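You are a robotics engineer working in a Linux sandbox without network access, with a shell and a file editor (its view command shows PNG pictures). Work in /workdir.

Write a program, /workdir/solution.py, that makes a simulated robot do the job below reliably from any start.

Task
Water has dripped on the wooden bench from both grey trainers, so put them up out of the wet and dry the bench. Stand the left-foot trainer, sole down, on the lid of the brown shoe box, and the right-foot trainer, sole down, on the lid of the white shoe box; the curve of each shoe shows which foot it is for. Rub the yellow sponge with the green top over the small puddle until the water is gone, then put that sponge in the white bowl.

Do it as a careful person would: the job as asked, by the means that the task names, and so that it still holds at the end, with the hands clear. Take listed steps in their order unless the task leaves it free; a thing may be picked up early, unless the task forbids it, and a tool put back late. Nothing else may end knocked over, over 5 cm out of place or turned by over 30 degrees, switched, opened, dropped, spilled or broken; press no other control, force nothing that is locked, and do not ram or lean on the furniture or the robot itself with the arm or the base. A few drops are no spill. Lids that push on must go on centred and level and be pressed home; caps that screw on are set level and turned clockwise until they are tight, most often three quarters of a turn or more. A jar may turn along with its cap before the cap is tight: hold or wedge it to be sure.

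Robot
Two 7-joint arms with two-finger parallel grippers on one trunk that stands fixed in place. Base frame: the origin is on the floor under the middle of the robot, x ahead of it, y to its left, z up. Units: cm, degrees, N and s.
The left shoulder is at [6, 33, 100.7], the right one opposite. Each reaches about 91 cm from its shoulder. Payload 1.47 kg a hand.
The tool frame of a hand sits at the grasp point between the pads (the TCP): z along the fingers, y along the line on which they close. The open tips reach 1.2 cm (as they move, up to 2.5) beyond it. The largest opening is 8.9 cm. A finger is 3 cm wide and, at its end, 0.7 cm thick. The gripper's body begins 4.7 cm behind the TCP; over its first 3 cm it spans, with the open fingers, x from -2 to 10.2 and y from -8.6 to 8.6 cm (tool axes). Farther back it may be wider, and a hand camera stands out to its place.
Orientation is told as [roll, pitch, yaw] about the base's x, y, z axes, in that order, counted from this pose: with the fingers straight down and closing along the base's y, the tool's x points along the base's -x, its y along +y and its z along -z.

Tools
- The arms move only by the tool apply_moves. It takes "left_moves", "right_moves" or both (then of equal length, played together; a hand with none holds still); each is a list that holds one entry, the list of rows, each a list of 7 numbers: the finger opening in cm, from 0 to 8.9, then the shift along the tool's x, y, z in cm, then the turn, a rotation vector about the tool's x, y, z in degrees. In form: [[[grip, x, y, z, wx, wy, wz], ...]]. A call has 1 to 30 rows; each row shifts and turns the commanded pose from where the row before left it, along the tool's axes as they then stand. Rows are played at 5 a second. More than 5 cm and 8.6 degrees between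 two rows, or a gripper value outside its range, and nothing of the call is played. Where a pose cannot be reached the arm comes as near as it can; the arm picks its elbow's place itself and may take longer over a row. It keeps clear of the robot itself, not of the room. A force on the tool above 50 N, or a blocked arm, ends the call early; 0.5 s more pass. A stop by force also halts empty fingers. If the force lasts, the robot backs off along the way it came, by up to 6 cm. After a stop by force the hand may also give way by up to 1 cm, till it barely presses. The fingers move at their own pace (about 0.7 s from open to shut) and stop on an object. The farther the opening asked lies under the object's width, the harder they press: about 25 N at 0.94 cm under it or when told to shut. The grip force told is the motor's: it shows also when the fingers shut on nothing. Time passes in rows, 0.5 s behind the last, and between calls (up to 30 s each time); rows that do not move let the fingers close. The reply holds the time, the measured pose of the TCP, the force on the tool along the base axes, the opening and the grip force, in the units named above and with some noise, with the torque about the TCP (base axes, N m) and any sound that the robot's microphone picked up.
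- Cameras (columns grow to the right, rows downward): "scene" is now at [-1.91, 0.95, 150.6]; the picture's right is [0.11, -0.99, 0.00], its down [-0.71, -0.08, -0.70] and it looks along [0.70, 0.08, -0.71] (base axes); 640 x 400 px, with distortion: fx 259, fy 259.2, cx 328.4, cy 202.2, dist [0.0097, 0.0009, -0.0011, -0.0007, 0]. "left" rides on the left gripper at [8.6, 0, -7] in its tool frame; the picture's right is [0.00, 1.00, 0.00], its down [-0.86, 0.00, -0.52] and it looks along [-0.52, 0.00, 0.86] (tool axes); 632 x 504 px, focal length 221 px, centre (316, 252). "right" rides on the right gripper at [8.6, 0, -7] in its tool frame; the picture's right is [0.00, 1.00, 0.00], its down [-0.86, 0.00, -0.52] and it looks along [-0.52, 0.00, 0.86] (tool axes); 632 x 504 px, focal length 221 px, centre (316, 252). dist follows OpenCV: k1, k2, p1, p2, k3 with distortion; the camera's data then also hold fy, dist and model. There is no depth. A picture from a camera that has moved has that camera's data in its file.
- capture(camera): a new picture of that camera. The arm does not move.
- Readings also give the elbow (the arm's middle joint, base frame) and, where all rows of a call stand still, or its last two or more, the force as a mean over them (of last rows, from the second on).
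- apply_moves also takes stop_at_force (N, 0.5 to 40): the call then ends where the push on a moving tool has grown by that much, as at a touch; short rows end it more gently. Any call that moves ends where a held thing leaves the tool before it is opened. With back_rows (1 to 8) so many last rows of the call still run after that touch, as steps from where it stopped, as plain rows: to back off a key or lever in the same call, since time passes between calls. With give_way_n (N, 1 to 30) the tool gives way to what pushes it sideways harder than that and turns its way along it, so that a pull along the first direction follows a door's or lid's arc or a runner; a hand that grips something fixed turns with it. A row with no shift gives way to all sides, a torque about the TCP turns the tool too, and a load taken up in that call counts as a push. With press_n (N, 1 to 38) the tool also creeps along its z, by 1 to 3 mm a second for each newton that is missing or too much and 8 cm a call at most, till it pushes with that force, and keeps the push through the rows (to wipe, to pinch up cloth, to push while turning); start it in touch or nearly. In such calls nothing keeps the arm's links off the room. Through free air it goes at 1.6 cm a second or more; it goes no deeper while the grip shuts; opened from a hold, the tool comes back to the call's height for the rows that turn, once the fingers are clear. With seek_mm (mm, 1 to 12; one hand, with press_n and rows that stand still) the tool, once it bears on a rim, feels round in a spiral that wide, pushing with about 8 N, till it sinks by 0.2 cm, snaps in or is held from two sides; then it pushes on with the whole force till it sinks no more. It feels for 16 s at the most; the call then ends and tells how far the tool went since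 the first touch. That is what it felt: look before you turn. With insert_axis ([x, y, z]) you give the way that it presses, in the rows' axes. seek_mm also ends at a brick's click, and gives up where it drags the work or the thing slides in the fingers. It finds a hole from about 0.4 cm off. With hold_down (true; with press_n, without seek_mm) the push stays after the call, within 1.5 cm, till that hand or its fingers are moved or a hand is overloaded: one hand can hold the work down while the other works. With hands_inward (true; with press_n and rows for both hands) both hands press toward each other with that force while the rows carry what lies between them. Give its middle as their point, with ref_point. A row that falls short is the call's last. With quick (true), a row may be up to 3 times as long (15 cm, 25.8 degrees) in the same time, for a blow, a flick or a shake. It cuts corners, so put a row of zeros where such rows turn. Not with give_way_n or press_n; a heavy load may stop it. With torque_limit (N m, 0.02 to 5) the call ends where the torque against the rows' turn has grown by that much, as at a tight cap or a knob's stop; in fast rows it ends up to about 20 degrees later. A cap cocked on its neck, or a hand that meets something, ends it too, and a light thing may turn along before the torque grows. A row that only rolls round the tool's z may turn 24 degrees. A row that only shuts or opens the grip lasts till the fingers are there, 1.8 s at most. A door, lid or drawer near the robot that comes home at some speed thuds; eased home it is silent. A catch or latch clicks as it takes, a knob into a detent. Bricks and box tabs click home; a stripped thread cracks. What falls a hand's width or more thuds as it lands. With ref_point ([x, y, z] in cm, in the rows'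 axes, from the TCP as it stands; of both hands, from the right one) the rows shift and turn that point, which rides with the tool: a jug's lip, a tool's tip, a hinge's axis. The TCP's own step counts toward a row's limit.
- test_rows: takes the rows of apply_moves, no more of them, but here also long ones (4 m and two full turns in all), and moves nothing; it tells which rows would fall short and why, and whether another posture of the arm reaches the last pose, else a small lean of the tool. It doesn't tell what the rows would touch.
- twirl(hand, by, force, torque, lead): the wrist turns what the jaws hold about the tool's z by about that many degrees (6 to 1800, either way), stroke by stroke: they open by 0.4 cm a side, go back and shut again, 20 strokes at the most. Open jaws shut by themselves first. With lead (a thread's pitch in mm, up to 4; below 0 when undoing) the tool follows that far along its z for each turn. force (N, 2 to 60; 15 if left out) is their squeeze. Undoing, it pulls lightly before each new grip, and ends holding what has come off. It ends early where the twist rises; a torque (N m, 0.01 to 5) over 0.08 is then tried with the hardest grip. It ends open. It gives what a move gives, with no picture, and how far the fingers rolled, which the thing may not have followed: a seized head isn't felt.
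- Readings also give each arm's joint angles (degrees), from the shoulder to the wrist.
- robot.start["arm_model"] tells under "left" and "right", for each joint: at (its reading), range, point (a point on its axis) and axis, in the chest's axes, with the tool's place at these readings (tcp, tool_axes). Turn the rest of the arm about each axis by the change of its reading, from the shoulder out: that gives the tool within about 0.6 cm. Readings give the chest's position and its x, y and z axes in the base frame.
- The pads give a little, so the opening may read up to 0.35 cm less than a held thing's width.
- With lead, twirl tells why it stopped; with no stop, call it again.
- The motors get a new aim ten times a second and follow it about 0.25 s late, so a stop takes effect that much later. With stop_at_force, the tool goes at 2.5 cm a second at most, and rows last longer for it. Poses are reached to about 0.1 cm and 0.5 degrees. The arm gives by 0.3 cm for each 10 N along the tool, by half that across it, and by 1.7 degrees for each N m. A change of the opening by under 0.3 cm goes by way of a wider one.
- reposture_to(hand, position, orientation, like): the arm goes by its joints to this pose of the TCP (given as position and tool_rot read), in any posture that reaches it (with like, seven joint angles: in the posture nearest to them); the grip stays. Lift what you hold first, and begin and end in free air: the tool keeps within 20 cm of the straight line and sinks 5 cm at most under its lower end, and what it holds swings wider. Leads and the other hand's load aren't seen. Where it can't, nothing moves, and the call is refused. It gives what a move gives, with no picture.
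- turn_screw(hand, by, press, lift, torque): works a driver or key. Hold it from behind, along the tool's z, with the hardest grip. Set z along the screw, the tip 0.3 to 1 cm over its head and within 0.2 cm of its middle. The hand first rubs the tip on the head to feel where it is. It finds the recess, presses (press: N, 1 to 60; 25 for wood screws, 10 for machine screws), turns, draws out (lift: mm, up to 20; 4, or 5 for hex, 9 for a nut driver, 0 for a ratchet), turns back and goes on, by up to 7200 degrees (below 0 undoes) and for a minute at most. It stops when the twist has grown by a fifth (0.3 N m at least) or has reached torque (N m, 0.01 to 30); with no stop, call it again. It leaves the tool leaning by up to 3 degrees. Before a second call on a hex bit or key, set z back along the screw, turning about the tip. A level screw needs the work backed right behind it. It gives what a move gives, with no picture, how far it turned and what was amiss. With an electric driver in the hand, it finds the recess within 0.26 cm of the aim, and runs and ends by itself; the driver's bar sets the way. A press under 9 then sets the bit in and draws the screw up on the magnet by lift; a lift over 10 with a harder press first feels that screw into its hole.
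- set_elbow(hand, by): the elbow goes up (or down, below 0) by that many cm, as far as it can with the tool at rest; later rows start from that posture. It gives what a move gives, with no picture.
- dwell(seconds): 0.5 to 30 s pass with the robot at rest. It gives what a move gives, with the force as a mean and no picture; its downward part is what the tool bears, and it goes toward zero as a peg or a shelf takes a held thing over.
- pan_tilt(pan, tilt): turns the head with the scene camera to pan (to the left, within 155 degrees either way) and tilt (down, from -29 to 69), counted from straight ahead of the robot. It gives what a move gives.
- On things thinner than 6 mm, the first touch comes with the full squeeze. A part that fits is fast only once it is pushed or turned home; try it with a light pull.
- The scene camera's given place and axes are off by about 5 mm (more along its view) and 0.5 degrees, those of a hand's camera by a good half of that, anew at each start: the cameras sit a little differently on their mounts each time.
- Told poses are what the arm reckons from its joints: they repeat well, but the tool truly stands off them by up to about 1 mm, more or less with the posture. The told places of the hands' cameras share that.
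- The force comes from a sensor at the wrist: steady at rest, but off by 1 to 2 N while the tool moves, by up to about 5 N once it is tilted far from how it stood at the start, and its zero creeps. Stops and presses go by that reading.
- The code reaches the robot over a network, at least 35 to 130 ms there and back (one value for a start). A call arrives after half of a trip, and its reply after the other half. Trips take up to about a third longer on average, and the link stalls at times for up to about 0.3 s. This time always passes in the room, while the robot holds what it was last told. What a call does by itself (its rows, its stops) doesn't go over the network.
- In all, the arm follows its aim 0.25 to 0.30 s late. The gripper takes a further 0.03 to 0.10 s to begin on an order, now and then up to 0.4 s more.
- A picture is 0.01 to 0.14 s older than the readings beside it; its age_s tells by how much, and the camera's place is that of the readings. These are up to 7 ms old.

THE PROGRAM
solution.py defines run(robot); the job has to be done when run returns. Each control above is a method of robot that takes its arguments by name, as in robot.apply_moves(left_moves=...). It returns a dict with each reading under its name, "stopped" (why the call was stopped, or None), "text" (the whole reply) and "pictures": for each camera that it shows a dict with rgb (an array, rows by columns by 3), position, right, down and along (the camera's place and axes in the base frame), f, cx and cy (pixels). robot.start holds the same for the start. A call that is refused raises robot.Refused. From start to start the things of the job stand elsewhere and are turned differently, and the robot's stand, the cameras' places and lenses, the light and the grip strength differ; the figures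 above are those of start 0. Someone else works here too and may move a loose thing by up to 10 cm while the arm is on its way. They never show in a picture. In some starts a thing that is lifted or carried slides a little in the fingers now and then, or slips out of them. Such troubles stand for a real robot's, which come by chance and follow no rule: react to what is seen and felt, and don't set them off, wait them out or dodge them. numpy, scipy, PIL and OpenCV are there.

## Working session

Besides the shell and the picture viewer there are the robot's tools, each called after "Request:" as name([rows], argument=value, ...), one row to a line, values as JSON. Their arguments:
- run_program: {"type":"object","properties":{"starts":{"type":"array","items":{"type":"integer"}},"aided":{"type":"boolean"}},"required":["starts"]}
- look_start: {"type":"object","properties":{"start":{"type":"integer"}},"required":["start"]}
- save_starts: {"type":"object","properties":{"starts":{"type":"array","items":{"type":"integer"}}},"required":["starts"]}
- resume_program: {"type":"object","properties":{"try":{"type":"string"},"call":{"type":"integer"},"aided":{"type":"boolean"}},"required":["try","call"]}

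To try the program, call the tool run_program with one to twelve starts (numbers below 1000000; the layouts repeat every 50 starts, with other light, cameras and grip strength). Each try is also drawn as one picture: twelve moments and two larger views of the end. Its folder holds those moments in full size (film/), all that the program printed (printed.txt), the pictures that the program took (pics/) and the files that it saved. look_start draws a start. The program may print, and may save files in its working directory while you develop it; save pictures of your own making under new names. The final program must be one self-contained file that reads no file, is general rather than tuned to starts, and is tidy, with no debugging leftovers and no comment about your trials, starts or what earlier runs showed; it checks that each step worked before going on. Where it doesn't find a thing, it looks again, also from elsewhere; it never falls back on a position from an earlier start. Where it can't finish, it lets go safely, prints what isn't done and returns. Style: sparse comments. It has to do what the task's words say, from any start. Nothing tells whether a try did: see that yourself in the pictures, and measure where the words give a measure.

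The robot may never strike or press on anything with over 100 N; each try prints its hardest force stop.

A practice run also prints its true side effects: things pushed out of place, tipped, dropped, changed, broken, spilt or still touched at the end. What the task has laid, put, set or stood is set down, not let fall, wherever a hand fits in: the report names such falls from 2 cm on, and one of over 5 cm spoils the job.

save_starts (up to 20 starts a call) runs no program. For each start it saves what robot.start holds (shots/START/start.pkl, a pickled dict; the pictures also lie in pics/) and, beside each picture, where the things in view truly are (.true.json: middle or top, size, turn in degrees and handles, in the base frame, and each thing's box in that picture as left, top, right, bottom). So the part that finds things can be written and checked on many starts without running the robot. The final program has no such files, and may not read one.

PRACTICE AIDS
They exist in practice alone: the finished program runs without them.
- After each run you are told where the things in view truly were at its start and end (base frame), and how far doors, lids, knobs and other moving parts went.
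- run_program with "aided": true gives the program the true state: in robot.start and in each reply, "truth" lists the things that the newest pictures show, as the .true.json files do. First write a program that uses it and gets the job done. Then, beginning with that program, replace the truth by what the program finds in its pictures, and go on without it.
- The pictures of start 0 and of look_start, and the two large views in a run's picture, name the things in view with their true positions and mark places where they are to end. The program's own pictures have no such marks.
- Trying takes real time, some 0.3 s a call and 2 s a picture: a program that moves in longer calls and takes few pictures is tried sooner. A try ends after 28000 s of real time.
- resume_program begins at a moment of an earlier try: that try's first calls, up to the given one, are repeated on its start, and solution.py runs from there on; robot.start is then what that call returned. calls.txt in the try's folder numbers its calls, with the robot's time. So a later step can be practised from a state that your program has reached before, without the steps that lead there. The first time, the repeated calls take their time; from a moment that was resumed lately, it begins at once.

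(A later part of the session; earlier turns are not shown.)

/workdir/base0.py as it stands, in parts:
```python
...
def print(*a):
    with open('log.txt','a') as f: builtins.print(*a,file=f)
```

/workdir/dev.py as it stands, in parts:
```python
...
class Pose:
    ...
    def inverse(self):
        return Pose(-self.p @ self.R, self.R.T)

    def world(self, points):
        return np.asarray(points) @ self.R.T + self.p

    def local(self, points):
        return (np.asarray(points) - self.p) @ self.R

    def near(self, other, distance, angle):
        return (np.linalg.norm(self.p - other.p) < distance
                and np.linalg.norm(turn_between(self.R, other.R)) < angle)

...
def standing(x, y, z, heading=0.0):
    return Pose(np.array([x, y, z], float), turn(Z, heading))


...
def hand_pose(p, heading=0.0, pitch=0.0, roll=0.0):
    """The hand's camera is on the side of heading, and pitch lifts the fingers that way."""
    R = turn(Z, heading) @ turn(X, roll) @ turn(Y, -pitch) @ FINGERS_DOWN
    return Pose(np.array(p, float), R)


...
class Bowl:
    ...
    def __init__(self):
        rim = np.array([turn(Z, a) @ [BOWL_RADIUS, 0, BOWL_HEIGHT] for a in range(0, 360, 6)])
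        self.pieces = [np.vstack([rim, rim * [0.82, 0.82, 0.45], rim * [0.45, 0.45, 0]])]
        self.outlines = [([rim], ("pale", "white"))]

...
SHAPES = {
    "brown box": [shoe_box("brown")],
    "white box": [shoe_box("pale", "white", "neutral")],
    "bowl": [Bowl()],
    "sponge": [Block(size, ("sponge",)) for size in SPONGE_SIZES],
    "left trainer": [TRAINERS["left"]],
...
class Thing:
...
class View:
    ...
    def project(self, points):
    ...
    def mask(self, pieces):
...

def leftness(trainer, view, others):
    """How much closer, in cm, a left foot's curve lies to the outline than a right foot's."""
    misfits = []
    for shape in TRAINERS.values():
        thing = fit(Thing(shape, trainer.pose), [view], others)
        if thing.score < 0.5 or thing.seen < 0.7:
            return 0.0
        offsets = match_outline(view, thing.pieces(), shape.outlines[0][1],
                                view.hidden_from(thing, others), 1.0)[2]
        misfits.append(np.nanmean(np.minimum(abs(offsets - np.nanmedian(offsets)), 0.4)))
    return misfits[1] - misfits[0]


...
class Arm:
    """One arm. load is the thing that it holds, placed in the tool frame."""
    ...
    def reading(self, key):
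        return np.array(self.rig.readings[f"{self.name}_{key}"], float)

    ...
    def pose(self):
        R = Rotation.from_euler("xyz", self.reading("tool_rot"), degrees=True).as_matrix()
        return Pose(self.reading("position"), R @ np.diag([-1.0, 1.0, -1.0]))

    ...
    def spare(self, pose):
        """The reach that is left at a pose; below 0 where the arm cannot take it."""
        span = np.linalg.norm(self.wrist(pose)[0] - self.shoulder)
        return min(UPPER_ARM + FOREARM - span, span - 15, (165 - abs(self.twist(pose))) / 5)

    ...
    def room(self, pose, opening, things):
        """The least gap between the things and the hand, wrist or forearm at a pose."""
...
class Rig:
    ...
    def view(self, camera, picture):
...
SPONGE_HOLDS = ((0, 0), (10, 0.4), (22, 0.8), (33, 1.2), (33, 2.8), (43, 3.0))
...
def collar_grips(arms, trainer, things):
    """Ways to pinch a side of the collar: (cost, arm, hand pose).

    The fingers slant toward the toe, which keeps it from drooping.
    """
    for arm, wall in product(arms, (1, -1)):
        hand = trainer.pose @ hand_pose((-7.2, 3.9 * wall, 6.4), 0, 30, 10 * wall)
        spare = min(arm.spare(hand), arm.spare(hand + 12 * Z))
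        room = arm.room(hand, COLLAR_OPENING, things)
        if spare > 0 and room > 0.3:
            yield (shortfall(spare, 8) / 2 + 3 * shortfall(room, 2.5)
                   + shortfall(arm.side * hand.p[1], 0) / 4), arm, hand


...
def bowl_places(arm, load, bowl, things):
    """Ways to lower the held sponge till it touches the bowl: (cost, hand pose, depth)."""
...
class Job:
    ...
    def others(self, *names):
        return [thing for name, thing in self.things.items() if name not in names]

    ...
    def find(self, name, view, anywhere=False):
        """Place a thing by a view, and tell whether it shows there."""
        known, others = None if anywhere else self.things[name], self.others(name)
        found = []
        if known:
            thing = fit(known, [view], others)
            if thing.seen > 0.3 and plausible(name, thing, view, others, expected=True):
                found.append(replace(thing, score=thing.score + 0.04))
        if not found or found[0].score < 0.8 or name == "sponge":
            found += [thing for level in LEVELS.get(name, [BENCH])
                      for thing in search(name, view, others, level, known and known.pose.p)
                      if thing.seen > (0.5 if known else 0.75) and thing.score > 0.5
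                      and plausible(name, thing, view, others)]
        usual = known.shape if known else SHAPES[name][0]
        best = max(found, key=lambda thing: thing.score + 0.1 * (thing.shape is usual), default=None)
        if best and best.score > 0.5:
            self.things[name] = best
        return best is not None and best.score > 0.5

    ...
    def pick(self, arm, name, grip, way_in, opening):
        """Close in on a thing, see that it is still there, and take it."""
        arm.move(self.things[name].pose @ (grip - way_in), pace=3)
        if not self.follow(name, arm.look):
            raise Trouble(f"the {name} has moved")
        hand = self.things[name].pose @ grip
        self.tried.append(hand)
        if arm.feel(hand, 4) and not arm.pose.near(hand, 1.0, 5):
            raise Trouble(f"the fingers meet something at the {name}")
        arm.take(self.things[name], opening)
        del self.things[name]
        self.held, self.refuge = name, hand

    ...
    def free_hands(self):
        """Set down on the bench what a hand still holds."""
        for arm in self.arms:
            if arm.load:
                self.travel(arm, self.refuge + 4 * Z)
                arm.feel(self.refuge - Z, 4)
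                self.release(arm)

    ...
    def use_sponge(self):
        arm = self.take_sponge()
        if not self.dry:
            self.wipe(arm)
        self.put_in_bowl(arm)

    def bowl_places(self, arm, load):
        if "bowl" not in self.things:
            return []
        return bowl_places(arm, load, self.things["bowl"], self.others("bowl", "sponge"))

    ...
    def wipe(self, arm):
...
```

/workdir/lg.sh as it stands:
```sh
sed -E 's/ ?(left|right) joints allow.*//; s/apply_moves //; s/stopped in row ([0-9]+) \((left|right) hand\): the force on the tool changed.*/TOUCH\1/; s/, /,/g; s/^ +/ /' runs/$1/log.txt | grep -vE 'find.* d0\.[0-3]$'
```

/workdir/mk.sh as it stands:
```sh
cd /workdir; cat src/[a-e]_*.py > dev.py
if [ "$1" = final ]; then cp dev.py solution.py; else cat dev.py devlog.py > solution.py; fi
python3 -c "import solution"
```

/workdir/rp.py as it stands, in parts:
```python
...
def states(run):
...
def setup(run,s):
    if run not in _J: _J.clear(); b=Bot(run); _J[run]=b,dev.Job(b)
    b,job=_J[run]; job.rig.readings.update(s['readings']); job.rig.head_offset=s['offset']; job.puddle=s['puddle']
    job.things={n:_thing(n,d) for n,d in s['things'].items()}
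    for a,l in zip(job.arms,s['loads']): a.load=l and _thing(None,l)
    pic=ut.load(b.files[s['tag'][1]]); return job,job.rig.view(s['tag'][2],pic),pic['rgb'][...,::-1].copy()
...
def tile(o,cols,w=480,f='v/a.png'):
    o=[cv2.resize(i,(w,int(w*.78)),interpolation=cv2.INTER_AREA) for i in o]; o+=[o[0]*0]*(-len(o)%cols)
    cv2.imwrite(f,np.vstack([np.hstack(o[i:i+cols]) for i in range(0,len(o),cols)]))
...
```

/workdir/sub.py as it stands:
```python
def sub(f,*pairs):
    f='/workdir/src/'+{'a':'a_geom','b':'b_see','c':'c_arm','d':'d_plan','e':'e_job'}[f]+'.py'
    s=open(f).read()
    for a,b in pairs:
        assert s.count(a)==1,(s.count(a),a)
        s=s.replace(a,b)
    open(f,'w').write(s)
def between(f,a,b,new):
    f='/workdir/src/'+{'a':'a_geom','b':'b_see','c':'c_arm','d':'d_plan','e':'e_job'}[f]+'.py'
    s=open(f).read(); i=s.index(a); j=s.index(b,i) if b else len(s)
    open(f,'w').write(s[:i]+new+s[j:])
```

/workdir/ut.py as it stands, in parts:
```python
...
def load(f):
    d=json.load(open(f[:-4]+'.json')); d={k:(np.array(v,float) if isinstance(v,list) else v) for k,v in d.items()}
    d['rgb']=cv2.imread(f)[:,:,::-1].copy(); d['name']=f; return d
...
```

View /workdir/runs/012_start69/film.png

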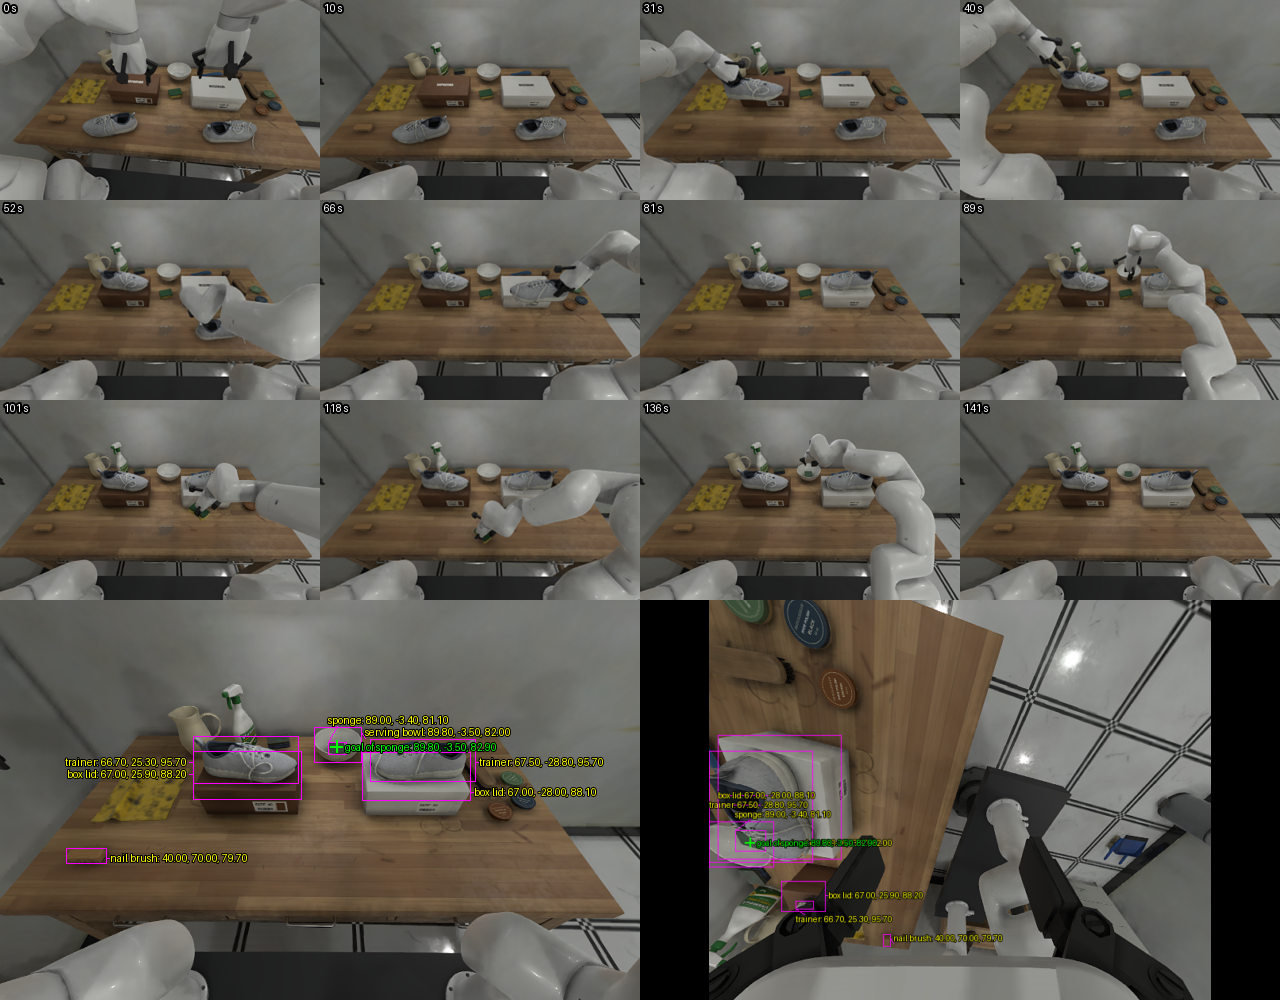

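```bash
cd /workdir; sh lg.sh 012_start69 | cut -c1-140 | sed -n '/^#44 /,$p'; grep -h -B4 "meet something" runs/012_*/log.txt | grep -E "apply|find.*trainer|TROUBLE" | cut -c1-130; grep -h -B3 "TRUE box lid .8.\.., -3[01]" runs/012_start54/log.txt | cut -c1-130
```

```text
#44 91.1s right 
#45 94.5s right n11 (68.5 -2.1 81.2 h106 t10) F[-0.1,0.3,0.5] o8.17/0.1 
#46 95.6s right n1 (68.6 -2.2 81.5 h106 t10) F[0.0,0.1,3.2] o4.82/6.3 
 TRUE sponge [68.4,-1.4,79.6] None
#47 100.4s right n21 (42.6 -19.3 94.3 h43 t10) F[-0.2,0.0,0.1] o4.79/5.7 
 TRUE sponge [43.2,-18.7,92.1] None
#48 100.4s right 
#49 100.4s scene 
 water 255 [39.8 -0.8 78. ] of 183 [40.  -1.2 78. ]
#50 102.2s right n5 (43.1 -7.9 84.6 h43 t10) F[-0.4,0.2,0.5] o4.79/5.5 
 TRUE sponge [43.8,-7.3,82.5] None
#51 104.5s right n10 (43.1 -7.9 81.7 h43 t10) F[-0.5,0.2,1.4] o4.82/5.9 TOUCH9
 TRUE sponge [43.8,-7.3,79.7] None
#52 111.1s right n30 (40.2 3.1 81.2 h43 t10) F[1.1,-2.2,5.3] o4.9/7.0 
 TRUE sponge [40.9,3.6,79.6] None
#53 117.7s right n30 (36.0 -0.3 81.1 h44 t11) F[-2.2,2.9,5.0] o4.9/7.2 
 TRUE sponge [36.5,0.5,79.6] None
#54 119.4s right n6 (42.9 -7.6 81.1 h44 t10) F[-2.8,2.9,5.2] o4.9/7.0 
 TRUE sponge [43.4,-6.9,79.6] None
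#55 121.6s right n8 (42.8 -19.8 94.4 h43 t10) F[-0.4,0.4,-0.3] o4.79/5.5 
 TRUE sponge [43.4,-19.2,92.3] None
#56 121.6s right 
#57 121.6s scene 
 water 0  of 183 [40.  -1.2 78. ]
#58 124.8s right n12 (66.3 -7.0 107.0 h7 t38) F[-1.0,0.6,-0.3] o4.79/6.2 
 TRUE sponge [68.0,-6.8,105.5] None
#59 124.8s right 
 find bowl  (89.7 -3.1 78.0 h16 t0) s0.83 v1.00 d1.1
#60 127.4s right n9 (84.2 -3.9 93.6 h7 t38) F[-0.4,0.5,-0.3] o4.79/5.9 
 TRUE sponge [86.0,-3.6,92.2] None
#61 127.4s right 
#62 131.6s right n17 (85.8 -3.7 86.0 h8 t38) F[-0.6,0.0,-0.3] o4.79/6.3 
 TRUE sponge [87.6,-3.5,84.5] None
#63 132.5s right n1 (85.8 -3.6 86.0 h8 t38) F[-0.3,0.1,-0.3] o7.42/0.0 
 TRUE sponge [89.0,-3.4,81.1] None
#64 135.3s right n11 (78.4 -4.7 99.6 h7 t38) F[-0.3,0.1,0.1] o7.42/0.1 
#65 135.3s right 
 find sponge  MISS
#66 135.3s scene 
 find sponge  MISS
TROUBLE the sponge is out of sight
#67 141.2s right n22 (29.2 -56.1 120.0 h-75 t0) F[0.5,0.0,-0.2] o8.89/0.0 
#68 141.2s scene 
 find bowl  (90.0 -4.2 78.0 h16 t0) s0.94 v0.81 d1.1
 find sponge  MISS
 find sponge ANY MISS
#7 17.8s apply_moves left n5 (56.9 35.4 90.8 h94 t32) F[0.0, 0.6, -0.8] o4.99/0.1  left joints allow a turn about the tool's z of:
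    find left trainer  (54.4 46.3 78.0 h88 t0) s0.88 v0.70 d0.0
#9 21.6s apply_moves left n16 (57.9 38.4 85.4 h94 t32) F[-0.3, -0.3, -0.5] o4.99/0.0 stopped in row 15 (left hand): the force on t
TROUBLE the fingers meet something at the left trainer
#25 52.5s apply_moves right n5 (24.1 -19.2 90.8 h-88 t31) F[-0.4, -0.4, -0.5] o5.0/0.0  right joints allow a turn about the tool's
    find right trainer  (26.3 -30.3 78.0 h-93 t0) s0.74 v0.72 d0.1
#27 56.7s apply_moves right n17 (23.1 -22.2 85.4 h-87 t32) F[-0.6, -0.5, 0.3] o5.0/0.0 stopped in row 16 (right hand): the force o
TROUBLE the fingers meet something at the right trainer
#32 66.9s apply_moves right n5 (29.7 -19.4 90.8 h-99 t32) F[-0.3, -0.6, -0.4] o5.0/0.0  right joints allow a turn about the tool's
    find right trainer  (26.3 -30.2 78.0 h-93 t0) s0.68 v0.70 d0.1
#34 71.0s apply_moves right n17 (30.5 -22.7 85.3 h-99 t32) F[-0.4, -0.7, -0.4] o5.0/0.0 stopped in row 16 (right hand): the force 
TROUBLE the fingers meet something at the right trainer
    hold (55.2 -51.3 96.0 h-116 t1) -> (55.2 -51.5 96.2 h-114 t2) s0.75 v0.50
#31 65.3s apply_moves right n30 (58.9 -38.9 103.8 h74 t28) F[0.9, 0.0, -2.8] o0.95/27.8  right joints allow a turn about the tool'
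      TRUE trainer [64.7, -32.9, 103.9] -15.0
      TRUE box lid [82.0, -30.8, 88.1] -94.0
```

```bash
cd /workdir && cat > t_touch.py <<'E'
import pickle,sys,glob,numpy as np,dev,types
for f in sorted(glob.glob(sys.argv[1])):
    st,rec=pickle.load(open(f,'rb'))
    rig=types.SimpleNamespace(readings=dict(st)); arms=[dev.Arm(rig,'left'),dev.Arm(rig,'right')]; T=[]
    for i,(c,k,r) in enumerate(rec):
        rig.readings.update(r)
        for a in arms:
            m=k.get(a.name+'_moves')
            if m and 'stop_at_force' in k and 3<m[0][0][0]<=5 and a.reading('finger_force')<1:
                tr=min((x for x in T if x['name']=='trainer'),key=lambda x:np.linalg.norm(x['centre']-a.pose.p))
                P=dev.standing(*tr['centre'][:2],78,tr['yaw']+90); l=P.local(a.pose.p)
                print(f[5:16],a.name[0],'outer' if l[1]*a.side>0 else 'inner',l.round(1),'TOUCH' if r['stopped'] else '',(r['stopped'] or '')[60:130],rec[i+1][2][a.name+'_opening'])
        T=r.get('truth',T)
E
python3 t_touch.py 'runs/01[012]*/rec.pkl'
```

```text
011_start50 l inner [-6.9 -4.1  6.5] TOUCH  by as much as was asked; the commanded pose now lies on the row's lin 1.15
011_start50 r inner [-7.5  3.9  9.9] TOUCH  by as much as was asked; the commanded pose now lies on the row's lin 8.88
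011_start50 r outer [-6.7 -3.8  6.3]   1.31
011_start54 l inner [-6.7 -4.2  6.5]   1.12
011_start54 l outer [-7.7  3.1 10.1] TOUCH by as much as was asked; the commanded pose now lies on the row's line 8.87
011_start54 l inner [-6.8 -4.3  6.4]   1.12
011_start54 l outer [-7.   3.3  6.5]   1.4
011_start54 r inner [-7.5  3.9  6.6] TOUCH d by as much as was asked; the commanded pose now lies on the row's li 1.12
011_start60 l outer [-6.7  3.3  6.4]   1.31
011_start60 r outer [-7.  -4.   6.4]   1.52
011_start69 l outer [-6.8  3.7  6.4]   1.4
011_start69 r inner [-6.9  4.6  6.5]   1.04
012_start50 l inner [-7.8 -3.9  7.4] TOUCH  by as much as was asked; the commanded pose now lies on the row's lin 8.88
012_start50 l outer [-7.3  3.6  6.7] TOUCH  by as much as was asked; the commanded pose now lies on the row's lin 1.41
012_start50 r inner [-6.8  4.2  6.4]   0.99
012_start51 l outer [-7.3  3.6  6.7] TOUCH  by as much as was asked; the commanded pose now lies on the row's lin 1.41
012_start51 r inner [-6.7  4.1  6.3]   1.05
012_start54 l inner [-7.  -4.2  6.4]   1.15
012_start54 r inner [-7.5  3.7  6.7] TOUCH d by as much as was asked; the commanded pose now lies on the row's li 1.08
012_start56 l inner [-7.2 -4.1  6.7] TOUCH  by as much as was asked; the commanded pose now lies on the row's lin 1.16
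012_start56 r outer [-7.  -4.   6.4]   1.39
012_start60 l outer [-7.   3.4  6.4]   1.48
012_start60 r outer [-8.  -3.8  7.4] TOUCH d by as much as was asked; the commanded pose now lies on the row's li 8.87
012_start60 r inner [-7.9  3.7  7.3] TOUCH d by as much as was asked; the commanded pose now lies on the row's li 8.87
012_start60 r outer [-7.5 -3.9  6.8] TOUCH d by as much as was asked; the commanded pose now lies on the row's li 1.41
012_start69 l outer [-7.1  3.6  6.5] TOUCH  by as much as was asked; the commanded pose now lies on the row's lin 1.48
012_start69 r inner [-7.5  4.4  6.7] TOUCH d by as much as was asked; the commanded pose now lies on the row's li 1.12
```

```bash
cd /workdir && cat > t_bowl.py <<'E'
from rp import *
from dev import *
for run in sys.argv[1:]:
    s=[s for s in states(run) if s['name']=='bowl' and s['tag'][2]!='scene'][-1]
    job,v,im=setup(run,s); sp=Thing(SHAPES['sponge'][0],standing(0,0,0)); print(run,job.things['bowl'].pose.p.round(1))
    for a in job.arms:
        for pitch,back in SPONGE_HOLDS[1:]:
            rise=.85+2.7*np.cos(np.radians(pitch-34)); load=replace(sp,pose=hand_pose((-back,0,rise),0,pitch).inverse())
            o=sorted(job.bowl_places(a,load),key=lambda o:o[0])[:1]
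            for c,h,d in o: print(' ',a.name,pitch,back,'cost %.1f'%c,h.p.round(1),'h%.0f p%.0f'%(h.heading,180-h.tilt),'mid',h.world(load.middle).round(1),'spare %.1f room %.1f'%(a.spare(h),a.room(h,7.4,job.others('bowl'))))
E
python3 t_bowl.py 012_start69 012_start60 012_start50; for r in 50 51 54 56 60; do sh lg.sh 012_start$r | grep -B4 " o7\.[345]" | head -5| cut -c1-100 | grep -v "s [a-z]* $"; done
```

```text
012_start69 [89.7 -3.1 78. ]
  left 22 0.8 cost 11.5 [85.7 -2.2 86.3] h-11 p45 mid [87.1 -2.5 84.9] spare 0.2 room 0.7
  left 33 1.2 cost 10.2 [85.5 -2.2 86.4] h-11 p45 mid [87.1 -2.5 84.7] spare 0.3 room 0.8
  left 33 2.8 cost 7.3 [84.2 -1.9 86.2] h-11 p38 mid [87.1 -2.5 84.5] spare 0.1 room 2.8
  left 43 3.0 cost 7.0 [84.1 -1.9 86.2] h-11 p45 mid [87.1 -2.5 84.4] spare 1.7 room 1.0
  right 10 0.4 cost 8.1 [85.9 -3.6 86.2] h8 p38 mid [87.1 -3.4 84.9] spare 0.6 room 2.7
  right 22 0.8 cost 7.0 [85.8 -3.6 86.3] h8 p38 mid [87.1 -3.4 84.7] spare 0.7 room 2.8
  right 33 1.2 cost 6.0 [85.7 -3.6 86.4] h8 p38 mid [87.1 -3.4 84.5] spare 0.8 room 2.9
  right 33 2.8 cost 4.1 [85.  -3.7 85.1] h8 p38 mid [88.  -3.3 83.4] spare 1.4 room 1.7
  right 43 3.0 cost 3.4 [85.2 -3.7 85.1] h8 p38 mid [88.  -3.3 82.9] spare 1.3 room 1.7
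012_start60 [87.6  1.9 78. ]
  left 10 0.4 cost 5.7 [84.9  2.9 85.5] h-21 p38 mid [86.   2.5 84.2] spare 1.7 room 1.9
  left 22 0.8 cost 4.4 [86.2  2.1 84.6] h-9 p45 mid [87.6  1.9 83.1] spare 1.3 room 1.8
  left 33 1.2 cost 3.3 [86.1  2.1 84.2] h-9 p45 mid [87.6  1.9 82.6] spare 1.4 room 1.6
  left 33 2.8 cost 1.6 [84.7  2.3 83.9] h-9 p38 mid [87.6  1.9 82.2] spare 1.2 room 2.8
  left 43 3.0 cost 1.5 [84.   2.4 84.3] h-9 p38 mid [86.8  2.  82.1] spare 2.0 room 3.1
  right 10 0.4 cost 8.5 [83.9  1.1 86.2] h11 p38 mid [85.   1.4 84.9] spare 0.7 room 1.6
  right 22 0.8 cost 7.3 [83.7  1.1 86.3] h11 p38 mid [85.   1.4 84.7] spare 0.9 room 1.7
  right 33 1.2 cost 6.2 [83.7  1.1 86.4] h11 p38 mid [85.   1.4 84.5] spare 0.9 room 1.7
  right 33 2.8 cost 5.7 [82.3  0.8 86.3] h11 p32 mid [85.   1.4 84.3] spare 0.6 room 2.6
  right 43 3.0 cost 5.3 [82.2  0.8 86.3] h11 p38 mid [85.   1.4 84.1] spare 2.3 room 1.6
012_start50 [84.9  4.  78. ]
  left 10 0.4 cost 4.4 [83.9  4.1 84.5] h-8 p32 mid [84.9  4.  83.1] spare 1.0 room 2.0
  left 22 0.8 cost 2.7 [83.8  4.1 84.2] h-8 p32 mid [84.9  4.  82.5] spare 1.1 room 2.0
  left 33 1.2 cost 1.3 [83.8  4.1 83.9] h-8 p32 mid [84.9  4.  81.9] spare 1.2 room 2.0
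  left 33 2.8 cost 1.6 [82.2  4.4 83.9] h-8 p32 mid [84.9  4.  81.9] spare 2.7 room 1.7
  left 43 3.0 cost 2.3 [82.1  4.4 84.3] h-8 p38 mid [84.9  4.  82.2] spare 4.3 room 1.6
  right 10 0.4 cost 6.3 [82.   3.3 85.5] h13 p38 mid [83.2  3.6 84.2] spare 1.5 room 1.8
  right 22 0.8 cost 4.2 [83.5  3.6 84.6] h13 p45 mid [84.9  4.  83.1] spare 1.5 room 2.0
  right 33 1.2 cost 2.8 [83.4  3.6 84.2] h13 p45 mid [84.9  4.  82.6] spare 1.6 room 2.0
  right 33 2.8 cost 2.1 [82.   3.3 83.9] h13 p38 mid [84.9  4.  82.2] spare 1.4 room 1.8
  right 43 3.0 cost 2.1 [82.2  3.3 84.3] h13 p38 mid [84.9  4.  82.2] spare 1.3 room 1.8
 TRUE sponge [83.5,4.2,89.9] None
#78 168.7s left n19 (83.8 4.2 83.7 h-8 t32) F[-0.2,-0.2,-0.5] o4.67/4.7 
 TRUE sponge [85.2,4.0,81.2] None
#79 169.9s left n1 (83.8 4.2 83.7 h-8 t32) F[0.0,0.0,-0.5] o7.39/0.1 
 TRUE sponge [78.5,-5.9,89.8] None
#61 126.2s right n19 (79.0 -5.9 83.8 h8 t32) F[-1.2,1.1,1.1] o4.77/4.1 
 TRUE sponge [80.1,-5.9,81.1] None
#62 127.4s right n1 (79.0 -5.9 83.8 h8 t32) F[-0.5,1.1,0.2] o7.35/0.1 
 TRUE sponge [83.3,-5.8,90.9] None
#61 127.9s left n18 (83.0 -5.8 84.7 h-14 t45) F[0.4,0.3,0.1] o4.68/4.9 
 TRUE sponge [85.0,-6.2,82.6] None
#62 129.1s left n1 (83.0 -5.8 84.7 h-14 t45) F[0.5,0.4,0.1] o7.4/0.0 
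 TRUE sponge [81.2,-1.5,90.0] None
#61 132.6s right n19 (81.7 -1.6 83.8 h10 t32) F[-0.4,0.1,0.7] o4.67/4.6 
 TRUE sponge [82.8,-1.3,81.3] None
#62 133.7s right n1 (81.7 -1.6 83.8 h10 t32) F[-0.6,-0.1,0.6] o7.37/0.0 
 TRUE sponge [85.6,2.4,89.7] None
#75 161.4s left n18 (84.1 3.2 83.9 h-21 t32) F[-0.1,0.4,0.2] o4.77/4.2 
 TRUE sponge [87.0,2.0,81.4] None
#76 162.4s left n1 (84.1 3.2 83.9 h-21 t32) F[-0.2,0.5,0.3] o7.35/0.0 
```

```bash
cd /workdir && python3 - <<'E'
from rp import *
o=[]
for run in ('012_start69','012_start60','012_start50'):
    S=[s for s in states(run) if s['name']=='sponge' and not s['any']][-3:]
    for s in S:
        job,v,im=setup(run,s)
        if s['tag'][2]=='scene':
            c=v.project(job.things['bowl'].middle).astype(int); im=im[max(c[1]-70,0):c[1]+70,c[0]-90:c[0]+90]
        o.append(cv2.resize(im,(640,500),interpolation=cv2.INTER_CUBIC))
tile(o,3,420)
E
```

```text
(no output)
```

View /workdir/v/a.png

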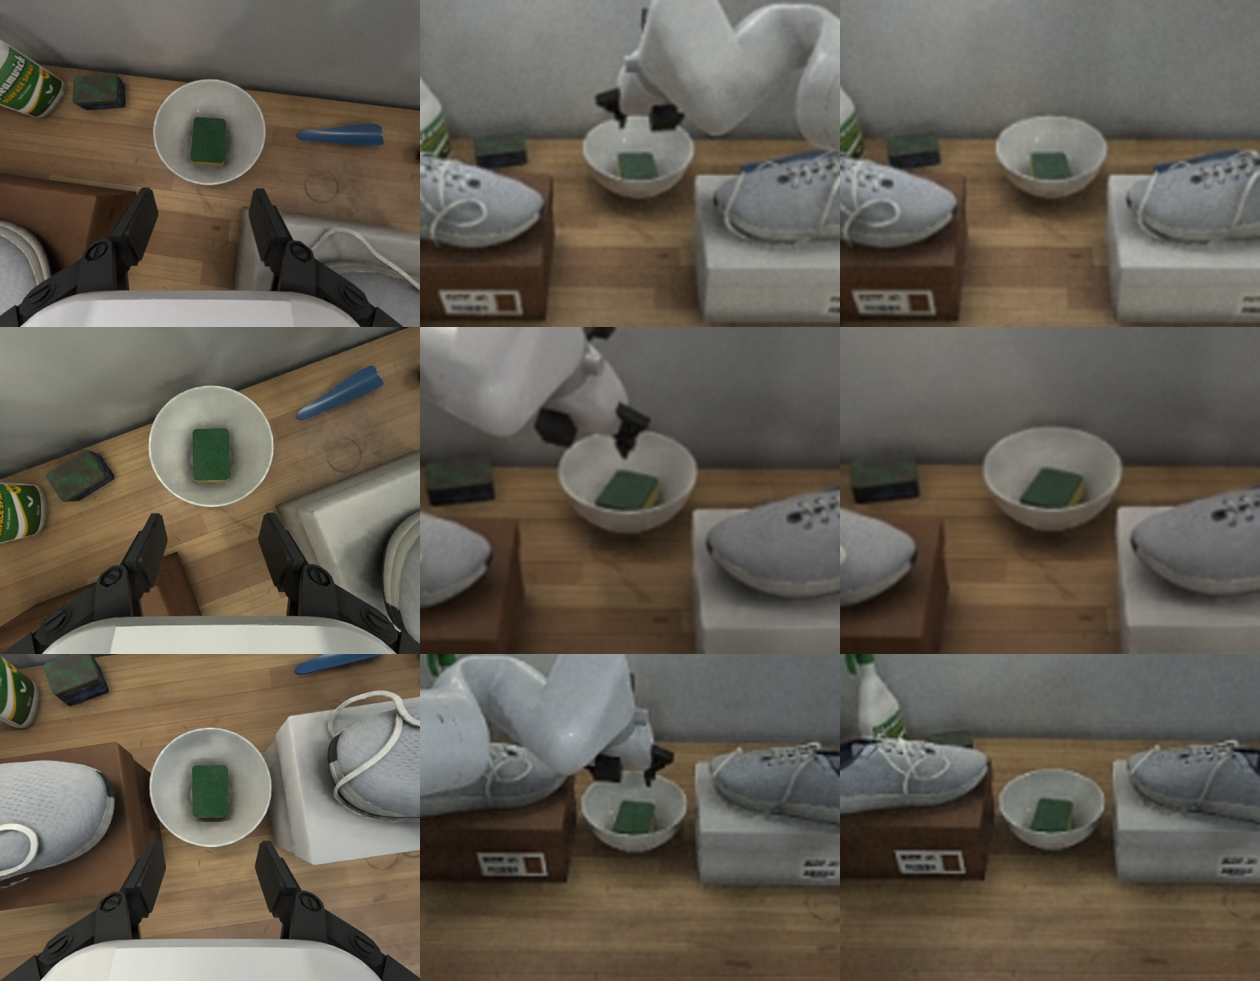

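```bash
cd /workdir && python3 - <<'E'
from sub import *
sub('d',('(-7.2, 3.9 * wall, 6.4)','(-6.7, 3.9 * wall, 6.55)'))
sub('b',('''def leftness(''','''def holds_sponge(bowl, view):
    inside = view.mask([bowl.pose.world(bowl.shape.rim * [0.8, 0.8, 1])])
    return view.maps["sponge"][inside > view.hidden].sum() > 0.08 * inside.sum()


def leftness('''))
sub('a',('''        self.pieces = [np.vstack([rim,''','''        self.rim = rim
        self.pieces = [np.vstack([rim,'''))
sub('e',('''        known, others = None if anywhere''','''        bowl = self.things.get("bowl")
        if name == "sponge" and bowl and holds_sponge(bowl, view):
            self.things[name] = Thing(SHAPES[name][0], bowl.pose + 1.6 * Z)
            return True
        known, others = None if anywhere'''),
('not arm.pose.near(hand, 1.0, 5)','not arm.pose.near(hand, 1.2, 5)'),
('''            self.wipe(arm)
''','''            self.wipe(arm)
            if all(place[0] > 3.5 for place in self.bowl_places(arm, arm.load)):
                return self.free_hands()  # In the open it can be gripped to reach farther.
'''))
E
sh mk.sh
```

```text
(no output)
```

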